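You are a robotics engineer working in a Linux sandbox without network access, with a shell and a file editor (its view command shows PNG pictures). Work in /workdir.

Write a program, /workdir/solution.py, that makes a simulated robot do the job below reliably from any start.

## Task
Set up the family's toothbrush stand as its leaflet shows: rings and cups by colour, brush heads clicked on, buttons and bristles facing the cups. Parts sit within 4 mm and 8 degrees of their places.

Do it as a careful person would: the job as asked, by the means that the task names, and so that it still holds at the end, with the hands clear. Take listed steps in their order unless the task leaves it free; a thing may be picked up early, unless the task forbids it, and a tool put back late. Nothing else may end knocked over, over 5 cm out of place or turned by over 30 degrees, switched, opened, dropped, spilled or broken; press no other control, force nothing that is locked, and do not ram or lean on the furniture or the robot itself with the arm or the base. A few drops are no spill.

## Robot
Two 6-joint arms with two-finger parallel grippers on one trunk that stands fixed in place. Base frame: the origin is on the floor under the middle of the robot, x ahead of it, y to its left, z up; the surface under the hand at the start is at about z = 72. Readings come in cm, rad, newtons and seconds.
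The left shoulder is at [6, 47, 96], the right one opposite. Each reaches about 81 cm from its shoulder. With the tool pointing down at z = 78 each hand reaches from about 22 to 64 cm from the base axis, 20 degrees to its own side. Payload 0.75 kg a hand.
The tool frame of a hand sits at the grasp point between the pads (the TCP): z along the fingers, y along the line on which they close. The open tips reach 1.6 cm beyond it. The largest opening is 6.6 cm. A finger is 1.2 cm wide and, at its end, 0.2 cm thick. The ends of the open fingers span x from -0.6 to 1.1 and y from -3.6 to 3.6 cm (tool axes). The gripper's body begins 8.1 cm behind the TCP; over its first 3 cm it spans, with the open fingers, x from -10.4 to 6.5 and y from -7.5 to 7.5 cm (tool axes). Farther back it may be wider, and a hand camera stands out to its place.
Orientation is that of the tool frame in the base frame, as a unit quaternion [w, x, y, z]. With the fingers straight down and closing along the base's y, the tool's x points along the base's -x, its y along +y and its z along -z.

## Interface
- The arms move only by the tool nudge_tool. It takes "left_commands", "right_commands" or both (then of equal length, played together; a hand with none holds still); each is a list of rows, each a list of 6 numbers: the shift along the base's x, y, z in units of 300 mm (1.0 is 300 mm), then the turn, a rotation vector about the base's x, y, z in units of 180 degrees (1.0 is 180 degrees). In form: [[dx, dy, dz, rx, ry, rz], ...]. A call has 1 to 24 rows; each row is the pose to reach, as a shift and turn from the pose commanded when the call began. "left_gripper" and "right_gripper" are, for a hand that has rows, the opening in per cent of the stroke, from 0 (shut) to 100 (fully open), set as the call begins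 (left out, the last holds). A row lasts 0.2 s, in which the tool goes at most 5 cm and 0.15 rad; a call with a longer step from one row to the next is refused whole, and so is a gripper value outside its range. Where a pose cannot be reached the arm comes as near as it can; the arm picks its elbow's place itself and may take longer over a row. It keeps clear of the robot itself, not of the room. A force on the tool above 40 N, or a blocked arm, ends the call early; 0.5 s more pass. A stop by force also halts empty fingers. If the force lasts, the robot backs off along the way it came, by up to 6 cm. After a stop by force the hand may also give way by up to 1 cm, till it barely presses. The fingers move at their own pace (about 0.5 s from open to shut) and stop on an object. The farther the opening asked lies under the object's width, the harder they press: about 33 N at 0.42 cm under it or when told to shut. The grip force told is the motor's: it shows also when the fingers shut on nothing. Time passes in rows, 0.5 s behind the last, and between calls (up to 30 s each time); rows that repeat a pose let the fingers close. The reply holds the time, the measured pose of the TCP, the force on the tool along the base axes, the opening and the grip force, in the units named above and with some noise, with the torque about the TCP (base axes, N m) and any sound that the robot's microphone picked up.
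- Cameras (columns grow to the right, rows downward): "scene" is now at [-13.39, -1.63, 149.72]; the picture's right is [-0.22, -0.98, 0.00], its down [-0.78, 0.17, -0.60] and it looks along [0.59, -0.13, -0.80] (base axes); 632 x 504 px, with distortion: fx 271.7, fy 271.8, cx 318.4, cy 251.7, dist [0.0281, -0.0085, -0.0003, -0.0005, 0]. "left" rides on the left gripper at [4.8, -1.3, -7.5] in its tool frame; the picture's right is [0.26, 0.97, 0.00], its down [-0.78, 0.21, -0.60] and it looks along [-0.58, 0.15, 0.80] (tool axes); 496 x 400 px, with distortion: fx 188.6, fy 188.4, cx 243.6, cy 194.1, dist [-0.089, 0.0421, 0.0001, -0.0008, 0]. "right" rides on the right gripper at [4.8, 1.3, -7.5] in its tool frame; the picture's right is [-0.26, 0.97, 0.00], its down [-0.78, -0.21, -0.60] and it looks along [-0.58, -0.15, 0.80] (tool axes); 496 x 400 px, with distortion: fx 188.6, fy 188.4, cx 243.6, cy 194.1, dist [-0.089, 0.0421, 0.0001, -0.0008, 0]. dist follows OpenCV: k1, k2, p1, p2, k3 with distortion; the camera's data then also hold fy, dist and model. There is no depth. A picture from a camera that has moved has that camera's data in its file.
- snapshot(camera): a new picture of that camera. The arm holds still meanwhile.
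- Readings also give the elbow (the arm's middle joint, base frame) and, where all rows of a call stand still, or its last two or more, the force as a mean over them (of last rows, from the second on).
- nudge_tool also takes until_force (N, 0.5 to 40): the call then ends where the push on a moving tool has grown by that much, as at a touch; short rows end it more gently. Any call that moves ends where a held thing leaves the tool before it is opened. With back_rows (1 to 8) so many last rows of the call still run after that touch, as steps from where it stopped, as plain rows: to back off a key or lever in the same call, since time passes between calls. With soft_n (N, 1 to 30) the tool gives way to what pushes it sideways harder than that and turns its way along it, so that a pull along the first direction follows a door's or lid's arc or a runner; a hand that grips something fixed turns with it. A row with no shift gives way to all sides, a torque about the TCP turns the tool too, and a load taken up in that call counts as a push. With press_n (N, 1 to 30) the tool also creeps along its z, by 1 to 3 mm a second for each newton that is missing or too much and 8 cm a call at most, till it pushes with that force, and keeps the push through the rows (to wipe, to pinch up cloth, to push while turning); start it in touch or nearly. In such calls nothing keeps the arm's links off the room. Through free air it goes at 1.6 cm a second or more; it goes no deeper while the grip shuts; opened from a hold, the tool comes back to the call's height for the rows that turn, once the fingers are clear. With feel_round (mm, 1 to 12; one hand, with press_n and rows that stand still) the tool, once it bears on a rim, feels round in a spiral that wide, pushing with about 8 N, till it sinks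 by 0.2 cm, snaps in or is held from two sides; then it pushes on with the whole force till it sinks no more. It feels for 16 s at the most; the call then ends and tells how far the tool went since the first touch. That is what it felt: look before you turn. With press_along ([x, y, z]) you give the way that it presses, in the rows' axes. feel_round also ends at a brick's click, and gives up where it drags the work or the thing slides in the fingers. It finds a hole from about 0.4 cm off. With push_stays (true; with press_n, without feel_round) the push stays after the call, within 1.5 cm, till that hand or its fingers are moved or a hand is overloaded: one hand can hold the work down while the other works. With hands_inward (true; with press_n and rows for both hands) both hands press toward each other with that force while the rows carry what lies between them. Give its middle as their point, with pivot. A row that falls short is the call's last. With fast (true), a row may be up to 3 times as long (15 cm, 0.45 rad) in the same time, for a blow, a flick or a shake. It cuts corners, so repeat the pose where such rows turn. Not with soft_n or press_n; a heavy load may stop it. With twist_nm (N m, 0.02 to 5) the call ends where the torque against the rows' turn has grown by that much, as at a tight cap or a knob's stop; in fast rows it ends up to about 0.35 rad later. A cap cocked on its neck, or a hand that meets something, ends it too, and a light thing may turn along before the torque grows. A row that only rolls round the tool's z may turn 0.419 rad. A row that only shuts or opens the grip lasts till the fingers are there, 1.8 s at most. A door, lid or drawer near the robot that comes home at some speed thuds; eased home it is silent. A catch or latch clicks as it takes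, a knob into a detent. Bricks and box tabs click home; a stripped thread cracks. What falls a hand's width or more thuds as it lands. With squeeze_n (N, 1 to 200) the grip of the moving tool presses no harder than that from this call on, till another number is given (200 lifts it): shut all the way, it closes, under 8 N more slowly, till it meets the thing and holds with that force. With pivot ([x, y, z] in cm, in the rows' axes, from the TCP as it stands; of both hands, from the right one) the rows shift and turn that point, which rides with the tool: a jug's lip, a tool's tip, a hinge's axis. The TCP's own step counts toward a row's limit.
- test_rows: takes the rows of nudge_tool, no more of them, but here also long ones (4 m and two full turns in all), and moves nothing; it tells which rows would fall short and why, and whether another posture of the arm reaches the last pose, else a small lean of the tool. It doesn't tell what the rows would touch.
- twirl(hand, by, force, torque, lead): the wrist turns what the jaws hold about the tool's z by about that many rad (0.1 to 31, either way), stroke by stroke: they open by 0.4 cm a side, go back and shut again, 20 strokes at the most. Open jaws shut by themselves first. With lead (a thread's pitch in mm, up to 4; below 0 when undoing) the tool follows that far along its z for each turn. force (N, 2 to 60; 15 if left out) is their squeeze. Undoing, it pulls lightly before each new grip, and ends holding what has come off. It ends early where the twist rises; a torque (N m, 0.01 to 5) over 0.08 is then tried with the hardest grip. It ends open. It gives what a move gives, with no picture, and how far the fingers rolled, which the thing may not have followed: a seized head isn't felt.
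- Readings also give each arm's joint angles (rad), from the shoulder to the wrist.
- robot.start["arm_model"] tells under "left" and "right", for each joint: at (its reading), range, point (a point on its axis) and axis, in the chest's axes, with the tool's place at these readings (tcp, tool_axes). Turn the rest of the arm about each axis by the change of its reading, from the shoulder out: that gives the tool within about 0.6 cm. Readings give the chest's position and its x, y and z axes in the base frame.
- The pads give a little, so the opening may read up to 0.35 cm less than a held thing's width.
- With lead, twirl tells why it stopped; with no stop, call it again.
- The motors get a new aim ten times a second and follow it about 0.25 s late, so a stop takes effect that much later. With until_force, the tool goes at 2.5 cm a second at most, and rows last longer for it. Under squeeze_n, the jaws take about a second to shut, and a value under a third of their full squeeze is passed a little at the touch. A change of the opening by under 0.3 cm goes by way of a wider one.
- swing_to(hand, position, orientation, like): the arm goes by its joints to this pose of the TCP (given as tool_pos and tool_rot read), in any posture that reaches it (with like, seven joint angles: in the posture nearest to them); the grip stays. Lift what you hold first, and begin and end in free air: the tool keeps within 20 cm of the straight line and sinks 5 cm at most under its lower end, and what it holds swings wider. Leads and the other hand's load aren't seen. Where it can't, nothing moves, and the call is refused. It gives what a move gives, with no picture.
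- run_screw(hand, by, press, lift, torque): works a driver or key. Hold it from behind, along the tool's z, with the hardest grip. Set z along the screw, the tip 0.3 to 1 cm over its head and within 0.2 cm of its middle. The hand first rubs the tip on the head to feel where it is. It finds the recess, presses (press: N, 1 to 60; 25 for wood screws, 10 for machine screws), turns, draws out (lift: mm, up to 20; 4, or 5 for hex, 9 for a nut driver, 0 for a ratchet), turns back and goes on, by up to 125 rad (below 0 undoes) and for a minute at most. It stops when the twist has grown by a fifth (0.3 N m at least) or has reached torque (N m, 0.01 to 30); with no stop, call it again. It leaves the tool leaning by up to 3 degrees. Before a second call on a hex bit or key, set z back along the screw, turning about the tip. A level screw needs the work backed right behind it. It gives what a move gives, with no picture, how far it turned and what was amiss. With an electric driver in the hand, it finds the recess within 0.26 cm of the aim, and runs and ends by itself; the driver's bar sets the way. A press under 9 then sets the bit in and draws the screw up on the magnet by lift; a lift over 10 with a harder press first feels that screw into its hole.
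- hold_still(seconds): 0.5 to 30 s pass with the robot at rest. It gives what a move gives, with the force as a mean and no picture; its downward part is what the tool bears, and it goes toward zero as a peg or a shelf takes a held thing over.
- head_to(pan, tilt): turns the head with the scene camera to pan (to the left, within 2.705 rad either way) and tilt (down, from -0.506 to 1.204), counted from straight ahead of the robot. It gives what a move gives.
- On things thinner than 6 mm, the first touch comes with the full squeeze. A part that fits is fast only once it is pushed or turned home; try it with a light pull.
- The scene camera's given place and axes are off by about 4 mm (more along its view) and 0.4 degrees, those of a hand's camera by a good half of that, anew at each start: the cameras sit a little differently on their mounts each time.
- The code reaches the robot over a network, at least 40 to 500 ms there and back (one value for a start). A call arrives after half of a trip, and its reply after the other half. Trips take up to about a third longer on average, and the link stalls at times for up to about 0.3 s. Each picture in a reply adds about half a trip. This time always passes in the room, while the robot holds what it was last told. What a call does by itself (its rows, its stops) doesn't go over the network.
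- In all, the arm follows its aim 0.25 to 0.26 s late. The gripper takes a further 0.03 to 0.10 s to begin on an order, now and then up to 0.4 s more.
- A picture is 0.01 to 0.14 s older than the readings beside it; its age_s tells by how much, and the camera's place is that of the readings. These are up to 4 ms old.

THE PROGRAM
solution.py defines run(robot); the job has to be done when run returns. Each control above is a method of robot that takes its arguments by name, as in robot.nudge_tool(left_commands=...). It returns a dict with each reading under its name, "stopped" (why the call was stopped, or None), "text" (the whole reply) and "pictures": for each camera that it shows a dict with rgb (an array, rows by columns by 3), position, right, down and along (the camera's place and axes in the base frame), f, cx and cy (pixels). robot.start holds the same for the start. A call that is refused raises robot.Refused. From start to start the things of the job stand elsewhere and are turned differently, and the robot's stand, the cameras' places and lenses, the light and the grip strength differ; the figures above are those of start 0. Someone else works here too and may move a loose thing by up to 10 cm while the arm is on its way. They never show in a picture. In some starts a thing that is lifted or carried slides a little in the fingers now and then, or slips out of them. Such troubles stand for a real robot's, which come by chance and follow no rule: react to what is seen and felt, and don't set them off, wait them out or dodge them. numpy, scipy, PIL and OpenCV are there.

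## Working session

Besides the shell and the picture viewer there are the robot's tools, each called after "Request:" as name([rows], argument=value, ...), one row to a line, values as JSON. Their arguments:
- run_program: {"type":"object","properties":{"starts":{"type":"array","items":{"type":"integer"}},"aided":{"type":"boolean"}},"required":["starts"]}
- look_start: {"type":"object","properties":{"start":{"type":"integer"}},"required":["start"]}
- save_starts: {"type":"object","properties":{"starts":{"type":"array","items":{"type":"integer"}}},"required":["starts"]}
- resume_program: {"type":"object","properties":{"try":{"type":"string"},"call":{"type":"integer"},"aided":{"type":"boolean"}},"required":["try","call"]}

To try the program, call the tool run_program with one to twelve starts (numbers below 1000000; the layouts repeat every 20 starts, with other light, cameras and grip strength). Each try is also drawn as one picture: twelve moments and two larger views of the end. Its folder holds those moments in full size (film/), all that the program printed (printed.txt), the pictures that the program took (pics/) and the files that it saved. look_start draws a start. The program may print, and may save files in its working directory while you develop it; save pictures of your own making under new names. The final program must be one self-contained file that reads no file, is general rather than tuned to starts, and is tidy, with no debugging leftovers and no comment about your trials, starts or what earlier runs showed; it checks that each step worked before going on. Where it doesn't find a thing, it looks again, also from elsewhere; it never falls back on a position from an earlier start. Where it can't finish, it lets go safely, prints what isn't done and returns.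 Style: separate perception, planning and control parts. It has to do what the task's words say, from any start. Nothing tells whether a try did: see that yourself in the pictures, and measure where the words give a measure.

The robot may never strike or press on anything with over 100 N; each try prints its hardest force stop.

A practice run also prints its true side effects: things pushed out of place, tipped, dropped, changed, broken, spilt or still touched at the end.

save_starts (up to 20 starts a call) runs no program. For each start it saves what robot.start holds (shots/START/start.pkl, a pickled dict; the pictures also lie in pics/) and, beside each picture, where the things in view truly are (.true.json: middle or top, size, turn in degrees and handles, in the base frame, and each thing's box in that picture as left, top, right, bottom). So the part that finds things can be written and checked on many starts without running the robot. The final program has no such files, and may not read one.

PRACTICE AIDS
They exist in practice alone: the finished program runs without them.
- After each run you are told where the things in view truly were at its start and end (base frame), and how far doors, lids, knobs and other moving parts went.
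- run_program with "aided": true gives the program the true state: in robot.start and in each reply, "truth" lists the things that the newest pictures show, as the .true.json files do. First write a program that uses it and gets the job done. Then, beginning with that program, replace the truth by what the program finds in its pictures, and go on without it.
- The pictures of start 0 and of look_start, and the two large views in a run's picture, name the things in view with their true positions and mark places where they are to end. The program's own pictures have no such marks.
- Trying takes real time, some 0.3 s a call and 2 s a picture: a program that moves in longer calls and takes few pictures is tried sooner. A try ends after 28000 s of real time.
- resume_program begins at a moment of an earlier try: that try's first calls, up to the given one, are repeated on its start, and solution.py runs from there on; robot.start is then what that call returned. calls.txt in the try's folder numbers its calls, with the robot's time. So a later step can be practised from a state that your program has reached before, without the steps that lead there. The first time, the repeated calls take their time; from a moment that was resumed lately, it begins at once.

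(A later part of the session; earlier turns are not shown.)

```bash
cd /workdir && ls -la && wc -l src/*.py
```

```text
total 176
drwxr-xr-x  8 agent agent   4096 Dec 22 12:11 .
drwxr-xr-x 22 root  root    4096 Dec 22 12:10 ..
-rw-r--r--  1 agent agent    480 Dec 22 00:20 build.py
drwxr-xr-x  2 agent agent   4096 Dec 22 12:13 dev
-rw-r--r--  1 agent agent    700 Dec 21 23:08 mont.py
drwxr-xr-x  2 agent agent   4096 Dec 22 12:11 pics
drwxr-xr-x 69 agent agent   4096 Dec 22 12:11 runs
drwxr-xr-x 22 agent agent   4096 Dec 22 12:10 shots
-rw-r--r--  1 agent agent 127896 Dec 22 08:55 solution.py
drwxr-xr-x  2 agent agent   4096 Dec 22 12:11 src
drwxr-xr-x  3 agent agent   4096 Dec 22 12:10 start0
-rw-r--r--  1 agent agent    806 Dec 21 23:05 tab.py
    15 src/a_head.py
   171 src/b_geometry.py
   362 src/bb_shapes.py
   227 src/c_camera.py
   187 src/d_fit.py
   306 src/e_find.py
   450 src/f_plan.py
   223 src/g_control.py
   485 src/h_task.py
  2426 total
```

```bash
cd /workdir && cat src/h_task.py
```

```text
# ======================================================================================
# The job: moving about, looking, handling the parts, and the order of it all
# ======================================================================================

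# Hand poses for the left arm (x, y, z, heading, tilt, roll), and the shifts by which one survey differs from the next.
SURVEY = [(58, 15, 98, -90, 40, 180), (63, 24, 100, -55, 45, 180), (47, 19, 98, -60, 45, 180), (41, 24, 100, -40, -15, 45),
          (49, 39, 98, -100, 30, 0), (48, 41, 98, 70, 10, 180), (43, 13, 97, -10, 40, 180), (38, 39, 98, -95, -10, 0),
          (26, 25, 98, 15, 20, 90)]
SURVEY_SHIFTS = [(0, 0, 0), (0, 0, 2), (-3, 3, 3), (2, 5, 2)]
PARKED = (30, 42, 100, -35, 10, 0)
STEPS = [(shape, place) for shape in (HANDLE, RING, HEAD, TUBE, CUP) for place in ((0,) if shape is TUBE else (1, 2, 0, 3))]


class Mover:
    """Takes the arms about, round all that is in the way."""

    def __init__(self, rig, world):
        self.rig, self.world = rig, world

    def visit(self, arm, goals, space=None):
        """Takes an arm to the first of some joint angles to which there is a way; tells whether there was one."""
        space = space or Space(self.world, arm, self.rig.other(arm))
        for goal in goals:
            route = space.route(goal, arm.opening, arm.part and (arm.part.shape, arm.in_hand))
            if route is not None:
                for waypoints, pace in route:
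                    self.rig.travel({arm: waypoints}, pace)
                return True
        return False

    def go(self, arm, goal):
        if not np.isfinite(goal).all() or not self.visit(arm, [goal]):
            raise Trouble(f"no way was found for the {arm.side} arm")

    def go_to(self, arm, tool):
        self.go(arm, arm.chain.solve(tool))

    def go_over(self, arm, tool):
        self.go(arm, Space(self.world, arm).over(arm.chain.solve(tool)))

    def parked(self, arm):
        return np.abs(arm.joints - arm.stance(*PARKED)).max() < 0.08

    def park(self, *arms):
        for arm in arms:
            if not self.parked(arm):
                self.go(arm, arm.stance(*PARKED))


class Scout:
    """Takes the pictures that keep what is known of the table true."""

    def __init__(self, rig, world, mover):
        self.rig, self.world, self.mover, self.arms = rig, world, mover, rig.arms
        self.shifts = itertools.chain(SURVEY_SHIFTS[:1], itertools.cycle(SURVEY_SHIFTS[1:]))

    def look(self, arm=None):
        view = self.rig.look(arm)
        view.screens = [screen for other in self.arms if other is not arm for screen in other.screens(near=bool(arm))]
        return view

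    def open_up(self, arm):
        if arm.opening < STROKE - 0.3:
            self.rig.grip(arm, STROKE)

    def survey(self):
        """Views of the whole table, from other places than the last time; the head's comes last."""
        views, shift = [self.look(arm) for arm in self.arms], np.r_[next(self.shifts), 0, 0, 0]
        for stance in SURVEY:
            self.rig.travel({arm: [arm.stance(*stance + shift)] for arm in self.arms})
            views += [self.look(arm) for arm in self.arms]
        self.rig.travel({arm: [arm.stance(*PARKED)] for arm in self.arms})
        return views + [self.look(arm) for arm in self.arms] + [self.look()]

    def get_bearings(self):
        """Calibrates the cameras and finds the stand and the parts."""
        views = self.survey()
        calibration = Calibration([arm.eye for arm in self.arms] + [self.rig.head])
        for view in views:
            calibration.add(view)
        calibration.solve()
        for view in views:
            view.screens = []
        balance_colours(views)
        find_stand(self.world, views)
        self.take_stock(views)
        self.world.pins = np.array([p.pose[:3, 3] for p in self.world.known() if p.shape is HEAD]).reshape(-1, 3)

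    def search(self):
        """Looks over the whole table again."""
        self.mover.park(*self.arms)
        for arm in self.arms:
            self.open_up(arm)
        self.take_stock(self.survey())

    def take_stock(self, views):
        find_parts(self.world, views)
        self.miss(views[-1:])
        dump(self, "survey")  #DBG

    def miss(self, views):
        """The loose parts that don't show where they were.  Unless one is then found elsewhere, it is just faint."""
        parts = gone(self.world, [part for part in self.world.known() if not part.seated and not part.faint], views)
        for part in parts:
            part.faint = True
        return parts

    def glance(self, arm):
        """Makes sure that no loose part has left its spot; gives the arm's view."""
        view = self.look(arm)
        for part in self.miss([view, self.look()]):
            raise Doubt(f"the {part} isn't seen where it was")
        return view

    def watch(self, arm, goal):
        """Brings the other arm's camera to the place of the part that this arm holds; gives the arms that see it."""
        other = self.rig.other(arm)
        space, options = plan_watch(self.world, arm, other, goal)
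        if not self.mover.visit(other, [q for _, q in options], space):
            return [arm]
        self.open_up(other)
        return [arm, other]

    def inspect(self, parts, front):
        """Close views of parts whose fronts have this bearing."""
        views = []
        for side in (-1, 1):
            options = [(cost + 1.5 * self.mover.parked(arm), arm, q) for arm in self.arms
                       for cost, q in plan_front_view(self.world, arm, parts, front, side)]
            for _, arm, q in sorted(options, key=lambda option: option[0]):
                self.mover.park(self.rig.other(arm))
                if self.mover.visit(arm, [q]):
                    self.open_up(arm)
                    views.append(self.look(arm))
                    break
        return views

    def study(self, part):
        """Finds finely how a standing part is turned."""
        views = self.inspect([part], yaw_of(part.pose)) if lean_of(part.pose) < 0.2 else []
        fit = locate(self.world, part, part.pose, views)
        part.studied = fit.support > 0.33 and fit.mark > 0.5
        print("   study %.2f mark %.2f views %d" % (fit.support, fit.mark, len(views)), (fit.pose - part.pose)[:3, 3].round(2), "yaw %.1f -> %.1f" % tuple(np.degrees([yaw_of(part.pose), yaw_of(fit.pose)])), DEBUG["t"], len(DEBUG["recorder"].log))  #DBG
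        if part.studied:
            part.pose = fit.pose
        elif gone(self.world, [part], views):
            raise Doubt(f"the {part} isn't seen where it was")

    def check(self, part, views=()):
        """Finds out whether a part sits in its place, and how it and those stacked with it are turned."""
        world = self.world
        stack = world.stack(part)
        fronts = [] if part.shape is CUP and len(views) > 1 else self.inspect(stack, yaw_of(world.goal(part)))
        for i, each in enumerate(stack if fronts or views else ()):
            fit, goal = locate_seated(world, each, fronts + list(views)), world.goal(each)
            print("   seat", each, "%.2f mark %.2f n %d fronts %d" % (fit.support, fit.mark, fit.count, len(fronts)), "aside %.2f above %.2f lean %.1f turn %.1f" % tuple(misfit(each.shape, fit.pose, goal) * np.array([1, 1, 57.3, 57.3])), DEBUG["t"], len(DEBUG["recorder"].log))  #DBG
            trusted = each.seated or each.clicked
            if each.shape.mark and fronts and fit.mark < 0.3 and not trusted:
                fit.pose = fit.pose @ upright((0, 0, 0), rad(120) - misfit(each.shape, fit.pose, goal).turned)
            seen = fit.support > 0.3 or trusted and (fit.support > 0.2 or fit.count < 30)
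            slack = 1 if not trusted else 2 if each.shape is CUP else 3
            each.seated = seen and sits(each.shape, fit.pose, goal, slack)
            upheld = each.seated and (each.clicked or each.shape is not HEAD)
            each.pose = upright(goal[:3, 3], yaw_of(fit.pose)) if upheld else fit.pose
            if not each.seated:
                for rider in stack[i:]:
                    rider.seated = False
                if not seen:
                    raise Doubt(f"the {each} isn't seen in its place")
                return


class Worker:
    """Picks parts up, and puts them down or in their places."""

    # When a part doesn't go into its place: by how many leeways it is aimed farther along the hand's line of sight.
    HUNT = (0, 0, 1, -1, 2, -2)

    def __init__(self, rig, world, mover, scout):
        self.rig, self.world, self.mover, self.scout = rig, world, mover, scout

    def approach(self, arm, part, access):
        """Brings the open hand before a part, and makes sure of where that is."""
        ready = shifted(part.pose @ access.grasp, access.away)
        self.mover.park(self.rig.other(arm))
        self.mover.go_over(arm, ready)
        self.rig.grip(arm, access.opening)
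        self.scout.glance(arm)
        self.mover.go_to(arm, ready)
        fit = locate(self.world, part, part.pose, [self.scout.glance(arm)], 0.15 if part.seated else 0.25, front=False)
        miss = misfit(part.shape, fit.pose, part.pose)
        print("   seen %.2f n %d" % (fit.support, fit.count), (fit.pose - part.pose)[:3, 3].round(2), "lean %.1f" % np.degrees(miss.lean), DEBUG["t"], len(DEBUG["recorder"].log))  #DBG
        if fit.support < 0.25 or miss.lean > 0.25 and part.shape is not RING:
            raise Doubt(f"the {part} isn't where it was")
        part.pose = fit.pose
        if miss.aside > 0.5 or miss.lean > 0.25:
            raise Trouble(f"the {part} has moved")

    def take(self, arm, part, access):
        """Closes the fingers on a part where it rests."""
        rig = self.rig
        self.approach(arm, part, access)
        tool = shifted(part.pose @ access.grasp, -UP * 0.15 * (part.shape is RING))
        rig.straight(arm, shifted(tool, access.away * 0.25))
        rig.straight(arm, tool, 0.5, free=False)
        if np.linalg.norm(difference(tool, arm.tool)[:3]) > 0.2:
            rig.straight(arm, tool, 0.5, free=False)
        in_hand = inverse(arm.tool) @ part.pose
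        in_hand[1, 3] = inverse(access.grasp)[1, 3]
        print("   at grasp", (difference(tool, arm.tool)[:3] * 10).round(1))  #DBG
        if np.linalg.norm(difference(tool, arm.tool)[:3]) < 0.4:
            rig.grip(arm, 0, GRIPS[part.shape].squeeze)
        print("   gripped", arm.opening, round(width_at(part.shape, access.grasp), 2), (difference(tool, arm.tool)[:3] * 10).round(1), len(DEBUG["recorder"].log))  #DBG
        if not -0.6 < arm.opening - width_at(part.shape, access.grasp) < 0.35:
            part.misses.append(tool)
            self.release(arm, access)
            raise Trouble(f"the {part} wasn't gripped")
        arm.part, arm.in_hand, arm.gripped = part, in_hand, in_hand

    def release(self, arm, access):
        arm.part = None
        self.rig.grip(arm, access.opening)
        self.rig.straight(arm, shifted(arm.tool, access.away))

    def check_hold(self, arm, views=None):
        """Makes sure that the part is still in the hand, and finds how it lies there; tells whether it was seen."""
        part = arm.part
        if arm.opening < 0.25:
            raise Doubt(f"the {part} slipped out of the fingers")
        views = views or [self.scout.look(arm)]
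        fit = locate_held(self.world, part, arm.tool, arm.gripped, views)
        change = difference(inverse(arm.tool) @ fit.pose, arm.in_hand)  #DBG
        print("   held %.2f n %d spread %.2f" % (fit.support, fit.count, fit.spread), change[:3].round(2), np.degrees(change[3:]).round(1), arm.opening)  #DBG
        if fit.support < 0.33:
            return False
        part.pose = fit.pose
        if part.shape is HEAD and (roll := roll_of_held(fit.pose, views[0])) is not None:
            print("   roll %.1f" % np.degrees(roll))  #DBG
            turn = upright((0, 0, 0), 0.45 * roll)
            part.pose, part.studied, arm.gripped = fit.pose @ turn, True, arm.gripped @ turn
        arm.in_hand = inverse(arm.tool) @ part.pose
        return True

    def set_down(self, plan):
        """Puts the held part on the tray."""
        arm, part = plan.arm, plan.part
        self.mover.go_to(arm, shifted(tool_for(arm, plan.goal, plan.goal @ plan.place.grasp), UP * 2.5))
        self.check_hold(arm)
        tool = tool_for(arm, plan.goal, arm.tool)
        self.rig.straight(arm, shifted(tool, UP * 0.5), 0.5)
        self.rig.straight(arm, shifted(tool, -UP * 0.25), 0.3, free=False)
        pose = tool @ arm.in_hand
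        self.release(arm, plan.place)
        fit = locate(self.world, part, pose, [self.scout.look(arm)], front=False)
        print("   staged %.2f" % fit.support, (fit.pose - pose)[:3, 3].round(2), DEBUG["t"], len(DEBUG["recorder"].log))  #DBG
        part.pose = fit.pose
        if fit.support < 0.38:
            raise Doubt(f"the {part} isn't seen where it was put")

    def align(self, arm, watchers, hover):
        """Holds the part straight over its place, as the cameras see both; gives that place."""
        part = arm.part
        for _ in range(4):
            views = [self.scout.look(watcher) for watcher in watchers]
            for view in views[1:]:
                view.doubt = 0.25
            goal, views = locate_goal(self.world, part, views)
            seen = self.check_hold(arm, views)
            miss = misfit(part.shape, part.pose, shifted(goal, hover))
            print("   hover aside %.2f above %.2f lean %.1f turn %.1f" % tuple(miss * np.array([1, 1, 57.3, 57.3])), DEBUG["t"], len(DEBUG["recorder"].log))  #DBG
            if seen and (np.abs(miss) < [0.3, 0.4, 0.05, 0.035]).all():
                break
            self.rig.straight(arm, shifted(tool_for(arm, goal, arm.tool), hover), 0.5)
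        if not seen:
            raise Trouble(f"the {part} isn't seen in the hand")
        return goal

    def insert(self, arm, goal):
        """Lowers the held part into or onto its place; tells whether it got there."""
        part, rig = arm.part, self.rig
        depth = GRIPS[part.shape].depth

        def left():
            return part.pose[2, 3] - goal[2, 3]

        if part.shape is RING:
            depth, tool = NECK_TOP - SHOULDER, tool_for(arm, goal, arm.tool)
            rig.straight(arm, shifted(tool, UP * (depth + 0.4)), 0.4)
            rig.straight(arm, shifted(tool, UP * (depth - 0.7)), 0.3, free=False)
        else:
            rig.glide(arm, arm.in_hand[:3, 3], goal[:3, 3] + UP * (depth + 0.05))
        if left() > depth - 0.33 and misfit(part.shape, part.pose, goal).aside < 0.3:
            rig.shift(arm, [-UP * 0.2, -UP * 0.4])
            print("   again", ((part.pose - goal)[:3, 3] * 10).round(1), arm.force)  #DBG
        if left() > depth - 0.33:
            return False
        rig.straight(arm, shifted(arm.tool, -UP * (left() + 0.3)), 0.3, free=False)
        print("   down", ((part.pose - goal)[:3, 3] * 10).round(1), arm.force, DEBUG["t"], len(DEBUG["recorder"].log))  #DBG
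        return left() < 0.45

    def click(self, arm):
        self.rig.press(arm, arm.in_hand[:3, 3], (4, 8, 12, 15, 17))
        return arm.part.clicked

    def place(self, plan):
        """Puts the held part in its place."""
        arm, part, rig = plan.arm, plan.part, self.rig
        hover = UP * GRIPS[part.shape].depth + (0.7 * UP if part.shape is RING else -1.2 * arm.slant(plan.goal[:3, 3]))
        tool = shifted(tool_for(arm, plan.goal, plan.goal @ plan.place.grasp), hover)
        self.mover.go_to(arm, shifted(tool, UP * 1.2))
        self.check_hold(arm)
        rig.straight(arm, shifted(tool_for(arm, plan.goal, tool), hover), 0.5)
        watchers = self.scout.watch(arm, plan.goal)
        ahead, drift = unit((plan.goal - arm.tool @ arm.eye.seat)[:3, 3] * LEVEL), np.zeros(3)
        for leeways in self.HUNT:
            goal = self.align(arm, watchers, hover)
            aim = shifted(goal, ahead * leeways * GRIPS[part.shape].leeway)
            if self.insert(arm, shifted(aim, -drift)) and (not part.studied or self.click(arm)):
                self.release(arm, plan.place)
                return self.scout.check(part, [self.scout.look(watcher) for watcher in watchers])
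            drift = np.clip(drift + 0.4 * (part.pose - aim)[:3, 3] * LEVEL, -0.15, 0.15)
            rig.straight(arm, shifted(arm.tool, UP * (goal[2, 3] + hover[2] - part.pose[2, 3])), 0.5, free=False)
            rig.straight(arm, shifted(tool_for(arm, goal, arm.tool), hover), 0.5)
        raise Trouble(f"the {part} doesn't go into its place")

    def put(self, plan):
        (self.place if plan.final else self.set_down)(plan)

    def transfer(self, plan):
        self.take(plan.arm, plan.part, plan.pick)
        self.rig.straight(plan.arm, shifted(plan.arm.tool, UP * LIFT), 0.6)
        self.check_hold(plan.arm)
        self.put(plan)

    def carry_on(self, arm, goal, final):
        """Plans anew for a part that is still in the hand."""
        self.mover.park(self.rig.other(arm))
        self.check_hold(arm)
        plan = Planner(self.world, [arm], arm.part).onward(goal, final)
        if not plan:
            raise Trouble(f"there is no room to put the {arm.part} down")
        self.put(plan)

    def let_go(self, arm):
        """Lowers a part that can't be put anywhere else to what is under it."""
        cloud = arm.part.cloud
        try:
            self.rig.straight(arm, shifted(arm.tool, -UP * (cloud[:, 2] - self.world.ground(cloud)).min()), 0.4, free=False)
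        finally:
            self.release(arm, Access(0, None, UP * LIFT, min(arm.opening + 1.5, STROKE)))
        raise Doubt("a part had to be let go")

    def adjust(self, part):
        """Turns a seated part in its place, and clicks a head on."""
        turn = turn_wanted(self.world, part)
        plan = plan_turn(self.world, self.rig.arms, part, turn)
        if not plan:
            raise Trouble(f"the {part} can't be gripped in its place")
        print("adjust", plan.part, part.place, plan.arm.side, "%.1f by %.1f" % (plan.cost, np.degrees(turn)), angles(plan.part.pose @ plan.pick.grasp), DEBUG["t"], len(DEBUG["recorder"].log))  #DBG
        arm = plan.arm
        self.take(arm, plan.part, plan.pick)
        try:
            if turn:
                self.rig.turn(arm, part.pose[:3, 3], turn)
            if part.shape is HEAD and not part.clicked:
                self.click(arm)
        finally:
            self.release(arm, plan.place)
        self.scout.check(part)


class Job:
    """Works through the leaflet's steps, and takes up again what goes wrong."""

    MOVES = 10

    def __init__(self, robot):
        self.rig, self.world = Rig(robot), World()
        self.mover = Mover(self.rig, self.world)
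        self.scout = Scout(self.rig, self.world, self.mover)
        self.worker = Worker(self.rig, self.world, self.mover, self.scout)
        self.mishaps, self.unsure, self.moves = (Trouble, robot.Refused), False, Counter()

    def attempt(self, action, *arguments):
        """Tells whether an action went well.  If not, notes what has to be looked for again."""
        try:
            action(*arguments)
            return True
        except self.mishaps as mishap:
            print(f"Setback: {mishap}.")
            setback(self)  #DBG
            self.unsure |= isinstance(mishap, Doubt)
        for arm in self.rig.arms:
            if arm.part:
                self.rig.grip(arm, 0, GRIPS[arm.part.shape].squeeze)
                if arm.opening < 0.25:
                    arm.part.pose, arm.part, self.unsure = None, None, True
        return False

    def done(self, shape, place):
        """Whether nothing is left to do about a step.  Once a head is clicked on, turning the brush falls to its step."""
        part = self.world.seated(shape, place)
        if not part or shape is HEAD and not part.clicked:
            return False
        return shape is HANDLE and self.world.stack(part)[-1].clicked or not turn_wanted(self.world, part)

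    def advance(self, shape, place):
        """Makes one move toward having a step done."""
        world = self.world
        if self.unsure or not (world.seated(shape, place) or candidates(world, shape, place)):
            self.scout.search()
            self.unsure = False
        if world.seated(shape, place):
            return self.worker.adjust(world.seated(shape, place))
        parts = candidates(world, shape, place)
        if not parts:
            self.moves[shape, place] += 2
            raise Trouble(f"a {shape.kind} isn't found")
        goal = world.goal(parts[0], place)
        if parts[0].place == place and sits(shape, parts[0].pose, goal, 1.5):
            self.scout.check(parts[0])
        if not parts[0].seated:
            plan = plan_step(world, self.rig.arms, parts, goal)
            if plan and plan.final and shape is HEAD:
                self.scout.study(plan.part)
                plan = plan_step(world, self.rig.arms, [plan.part], goal)
            self.carry(plan, parts, place, goal)

    def carry(self, plan, parts, place, goal):
        """Carries out a transfer, and sees to it that the hand is empty afterwards."""
        if not plan:
            self.moves[parts[0].shape, place] += 2
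            raise Doubt(f"no grasp is found for the {parts[0]}")
        print(plan.part, place, plan.arm.side, "final" if plan.final else "staged", "%.1f" % plan.cost, angles(plan.part.pose @ plan.pick.grasp), angles(plan.goal @ plan.place.grasp), DEBUG["t"], len(DEBUG["recorder"].log))  #DBG
        if plan.part in parts:
            self.world.assign(plan.part, place)
        self.attempt(self.worker.transfer, plan)
        for final in (plan.final, False, False):
            if plan.arm.part:
                self.attempt(self.worker.carry_on, plan.arm, goal, final)
        if plan.arm.part:
            self.worker.let_go(plan.arm)

    def work(self, steps):
        """Keeps at the first of the steps that is open and hasn't used up its moves."""
        while todo := [s for s in steps if self.world.has_place(*s) and not self.done(*s) and self.moves[s] < self.MOVES]:
            self.moves[todo[0]] += 1
            self.attempt(self.advance, *todo[0])
            dump(self, "step")  #DBG

    def recheck(self, parts):
        for part in parts:
            if part.seated:
                self.attempt(self.scout.check, part)

    def look_back(self):
        """Looks closely at any part that, from afar, seems to have left its place."""
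        self.mover.park(*self.rig.arms)
        self.recheck(gone(self.world, self.world.known(), [self.scout.look()]))

    def do(self):
        """Gives the steps that aren't done."""
        if not any(self.attempt(self.scout.get_bearings) for _ in SURVEY_SHIFTS):
            return STEPS
        self.unsure = len(self.world.known()) < len(self.world.parts)
        self.work([step for step in STEPS if step[0] is not CUP])
        self.recheck([part for part in self.world.parts if part.shape is HEAD])
        self.work(STEPS)
        self.attempt(self.look_back)
        self.work(STEPS)
        for arm in self.rig.arms:
            self.attempt(self.mover.park, arm)
        dump(self, "end")  #DBG
        return [step for step in STEPS
                if not self.done(*step) or np.abs(turns_due(self.world, self.world.seated(*step))).max() > rad(8)]


def run(robot):
    undone = Job(robot).do()
    for shape, place in undone:
        print(f"Not done: the {shape.kind}" + ("." if shape is TUBE else f" of the {COLOURS[place]} place."))
    if not undone:
        print("The stand is set up.")
```

```bash
cd /workdir && cat src/a_head.py src/g_control.py
```

```text
"""Sets up the family toothbrush stand: handles, name rings, brush heads, toothpaste, cups.

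Lengths are in cm and angles in rad.  A pose is a 4 x 4 matrix in the base frame.
"""
import copy
import itertools
from collections import Counter, namedtuple
from functools import cache, cached_property

import cv2
import numpy as np
from scipy.spatial import ConvexHull, KDTree
from scipy.spatial.distance import cdist
from scipy.spatial.transform import Rotation



# ======================================================================================
# Control
# ======================================================================================

class Arm:
    """One arm's state, and the aims that make up for its sag and for the play of its sticking joints."""

    PLAY = np.array([4.3, 11.5, 8.3, 2.3, 1.9, 3.7]) / 1000
    SAG = np.array([0, 0.17, 0.17, 0.8, 0.43, 0.8]) / 1000
    STIFFNESS = np.array([100, 260, 235, 50, 100, 50]) * 100

    def __init__(self, side, start):
        self.side, self.hand = side, 1 if side == "left" else -1
        self.model = Chain(start["arm_model"][side], make_pose(start["chest position"], np.transpose(start["chest axes"])))
        self.read(start)
        self.eye = Eye(start["pictures"][side], self.model, self.model.forward(self.reading))
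        self.aim, self.bias = self.reading.copy(), np.zeros(6)
        self.part = self.in_hand = self.gripped = None

    def read(self, reply):
        self.angles = reply[self.side + "_joint angles"]
        q = np.array(self.angles)[Chain.JOINTS]
        self.reading = self.model.refine(make_pose(reply[self.side + "_tool_pos"], self.model.forward(q)[:3, :3]), q)
        self.opening, self.force = reply[self.side + "_opening"], np.array(reply[self.side + "_contact_force"])

    @property
    def chain(self):
        return self.eye.chain

    @property
    def joints(self):
        return self.reading + self.eye.zeros

    @property
    def tool(self):
        return self.chain.forward(self.joints)

    def screens(self, near):
        """What of this arm hides things from a camera; from afar its rough bulk will do."""
        hand = Hand(self.tool, self.opening)
        return [Balls(arm_balls(self.chain, self.joints)), hand if near else Balls(hand.balls())]

    def stance(self, x, y, z, heading, tilt, roll):
        """The joint angles for a pose that is given for the left arm, in degrees, and mirrored for the right one."""
        return self.chain.solve(make_pose((x, y * self.hand, z), hand_turn(*rad([heading * self.hand, tilt, roll * self.hand]))))

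    def outward(self, point):
        return unit((point - self.chain.shoulder) * LEVEL)

    def slant(self, point):
        """A way down to a point on which each of the three big joints keeps turning."""
        return 0.4 * self.outward(point) + 0.3 * self.hand * np.cross(self.outward(point), UP) - UP

    def rest_aim(self, q):
        """The aim under which the joints rest at q, in the middle of their play."""
        tool, points, axes = self.chain.frames(q)
        weights = ((points[2], 2), (points[4], 4), (apply(tool, (-2, 0, -11)), 6))
        moment = sum(np.cross(axes, place - points)[:, 2] * (np.arange(6) < joints) for place, joints in weights)
        return q - self.eye.zeros + self.SAG * moment + self.bias

    def aims(self, path):
        """The aims that lead along a path of joint angles, and the way that each joint last turns."""
        way, aims, reached = np.zeros(6), [], self.joints
        for q in path:
            moving = np.abs(q - reached) > 3e-4
            way, reached = np.where(moving, np.sign(q - reached), way), np.where(moving, q, reached)
            aims.append(np.clip(self.rest_aim(q) + way * self.PLAY, *(self.model.limits + [0.003, -0.003]).T))
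        return aims, way

    def shift_for(self, point, move):
        """The shift of the aim that makes a point riding with the tool move so, for all the big joints' play."""
        lead, play = self.aim - self.rest_aim(self.joints), self.PLAY * [1, 1, 1, 0, 0, 0]
        lead[3:] = 0
        per_shift = np.linalg.inv(self.model.jacobian(self.aim, self.model.forward(self.aim)[:3, 3]))[:, :3]
        per_turn, shift = self.chain.jacobian(self.joints, apply(self.tool, point))[:3], np.array(move)
        for _ in range(12):
            pull = lead + per_shift @ shift
            shift += 0.7 * (move - per_turn @ (pull - np.clip(pull, np.minimum(-play, lead), np.maximum(play, lead))))
        return shift


class Rig:
    """The robot's controls: joint paths, the grippers and the cameras."""

    def __init__(self, robot):
        self.robot = robot
        self.arms = [Arm(side, robot.start) for side in SIDES]
        self.head = Eye(robot.start["pictures"]["scene"])
        for arm in self.arms:
            self.anchor(arm)

    def other(self, arm):
        return self.arms[arm is self.arms[0]]

    def read(self, reply):
        for arm in self.arms:
            arm.read(reply)
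            if arm.part:
                arm.part.pose = arm.tool @ arm.in_hand
                arm.part.clicked |= arm.part.shape is HEAD and "snap" in str(reply.get("heard"))
        DEBUG["t"] = reply["t"]  #DBG
        return reply

    def anchor(self, arm):
        """Gives the arm a known aim where it stands; rows count from the last aim."""
        arm.aim = arm.rest_aim(arm.joints)
        pose = arm.model.forward(arm.aim)
        quaternion = np.roll(Rotation.from_matrix(pose[:3, :3]).as_quat(), 1)
        try:
            self.read(self.robot.swing_to(hand=arm.side, position=pose[:3, 3].tolist(),
                                          orientation=quaternion.tolist(), like=list(arm.angles)))
        except self.robot.Refused:
            arm.aim = arm.rest_aim(arm.joints)

    def send(self, aims, **options):
        """Plays lists of aims, one for each arm named; returns the last reply."""
        for arm, todo in aims.items():
            aims[arm] = []
            for a, b in zip([arm.aim] + todo, todo):
                step = difference(arm.model.forward(b), arm.model.forward(a))
                count = int(max(np.linalg.norm(step[:3]) / 4.6, np.linalg.norm(step[3:]) / 0.14)) + 1
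                aims[arm] += list(np.linspace(a, b, count + 1)[1:])
        length = max(map(len, aims.values()))
        for chunk in np.array_split(np.arange(length), -(-length // 24)):
            for arm, todo in aims.items():
                begin, rows = arm.model.forward(arm.aim), [todo[min(i, len(todo) - 1)] for i in chunk]
                options[arm.side + "_commands"] = [
                    (difference(arm.model.forward(q), begin) / np.repeat([30, np.pi], 3)).tolist() for q in rows]
                arm.aim = rows[-1]
            reply = self.read(self.robot.nudge_tool(**options))
            if reply.get("heard"): print("   SOUND", reply["heard"])  #DBG
            if reply["stopped"] or "out of reach" in reply["text"]:
                print("STOP", reply["stopped"], [l for l in reply["text"].split("\n") if "reach" in l])  #DBG
                for arm in aims:
                    self.anchor(arm)
                raise Doubt(f"the arm was stopped: {reply['stopped'] or 'out of reach'}")
        return reply

    def travel(self, routes, pace=2.4, free=True):
        """Moves arms through their joint waypoints, easing in and out, at about pace cm a row."""
        paths, lengths = {}, {}
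        for arm, route in routes.items():
            corners = [arm.joints] + list(route)
            paths[arm] = np.vstack([corners[:1]] + [np.linspace(a, b, 5)[1:] for a, b in zip(corners, corners[1:])])
            tools = [arm.chain.forward(q) for q in paths[arm]]
            steps = np.array([difference(b, a) for a, b in zip(tools, tools[1:])])
            costs = np.c_[np.linalg.norm(steps[:, :3], axis=1), 28 * np.linalg.norm(steps[:, 3:], axis=1),
                          20 * np.abs(np.diff(paths[arm], axis=0))].max(axis=1)
            lengths[arm] = np.r_[0, np.cumsum(costs + 1e-9)]
        rows = max(length[-1] for length in lengths.values()) / pace + 2
        legs = int(rows / 19) + 1
        ease = (1 - np.cos(np.linspace(0, np.pi, int(rows / legs) + 1)[1:])) / 2
        for leg in range(legs):
            aims, ways = {}, {}
            for arm, length in lengths.items():
                marks = (leg + ease) / legs * length[-1]
                aims[arm], ways[arm] = arm.aims(np.array([np.interp(marks, length, q) for q in paths[arm].T]).T)
                if leg == legs - 1:
                    aims[arm] += [aims[arm][-1]] * 2 + [arm.rest_aim(paths[arm][-1])]
            self.send(aims)
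        for arm, path in paths.items():
            if free:
                arm.bias = np.clip(arm.bias + 0.5 * (path[-1] - arm.joints) * np.abs(ways[arm]), -0.03, 0.03)

    def straight(self, arm, goal, pace=1.0, free=True):
        """Moves the tool along a straight line to a pose."""
        start = arm.tool
        count = int(np.linalg.norm(difference(goal, start)[:3]) / 2) + 1
        route = arm.chain.solve(np.array([between(start, goal, (i + 1) / count) for i in range(count)]))
        if not np.isfinite(route).all() or np.abs(route[-1] - arm.joints).max() > 1.2:
            raise Trouble("a straight move is out of reach")
        self.travel({arm: route}, pace, free)

    def turn(self, arm, point, angle):
        """Turns the tool about the vertical through a point."""
        turns = [upright(point, share * angle) @ make_pose(-point) for share in np.linspace(0, 1, int(abs(angle) / 0.05) + 2)[1:]]
        route = arm.chain.solve(np.array(turns) @ arm.tool)
        if not np.isfinite(route).all():
            raise Trouble("a turn is out of reach")
        self.travel({arm: route}, 0.6, free=False)

    def shift(self, arm, shifts):
        """Shifts the aim without turning it, which the arm follows more finely than a turn."""
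        start = arm.model.forward(arm.aim)
        self.send({arm: [arm.model.refine(shifted(start, shift), arm.aim) for shift in shifts]})

    def glide(self, arm, point, target):
        """Brings a point that rides with the tool down to a target, on a slant on which no joint has to turn back."""
        way, target = arm.slant(target), target - 0.06 * arm.outward(target)
        for left in (0.8, 0.55, 0.3, 0):
            miss = target - way * left - apply(arm.tool, point)
            moves = [miss / 2, miss] + [miss - UP * 0.1, miss - UP * 0.7] * (left == 0)
            self.shift(arm, [arm.shift_for(point, move) for move in moves])
            print("   glide", left, ((apply(arm.tool, point) - target + way * left) * 10).round(1), arm.force)  #DBG

    def press(self, arm, point, forces):
        """Pushes straight down at a point that rides with the tool, ever harder till the held part clicks, and eases off."""
        give = -arm.chain.jacobian(arm.joints, apply(arm.tool, point))[2] / arm.STIFFNESS
        rest = arm.rest_aim(arm.joints) + np.sign(give) * arm.PLAY
        before, start = apply(arm.tool, point), arm.joints  #DBG
        for force in forces:
            if not arm.part.clicked:
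                self.send({arm: list(np.linspace(arm.aim, rest + give * force, 4)[1:])})
                print("   press", force, ((apply(arm.tool, point) - before) * 10).round(1), arm.force, ((arm.joints - start) * 1000).round(0), arm.part.clicked)  #DBG
        self.send({arm: list(np.linspace(arm.aim, arm.rest_aim(arm.joints), 6)[1:])})

    def grip(self, arm, opening, squeeze=200):
        share = float(np.clip(100 * opening / STROKE, 0, 100))
        self.send({arm: [arm.aim] * (7 if opening == 0 else 3)}, squeeze_n=squeeze, **{arm.side + "_gripper": share})

    def look(self, arm=None):
        """A picture from an arm's camera, or else from the head's."""
        side = arm.side if arm else "scene"
        picture = self.robot.snapshot(camera=side)["pictures"][side]
        if not arm:
            return View(picture, self.head)
        view = View(picture, arm.eye, arm.reading, arm.opening)
        arm.reading = view.joints
        if arm.part:
            arm.part.pose = arm.tool @ arm.in_hand
        return view
```

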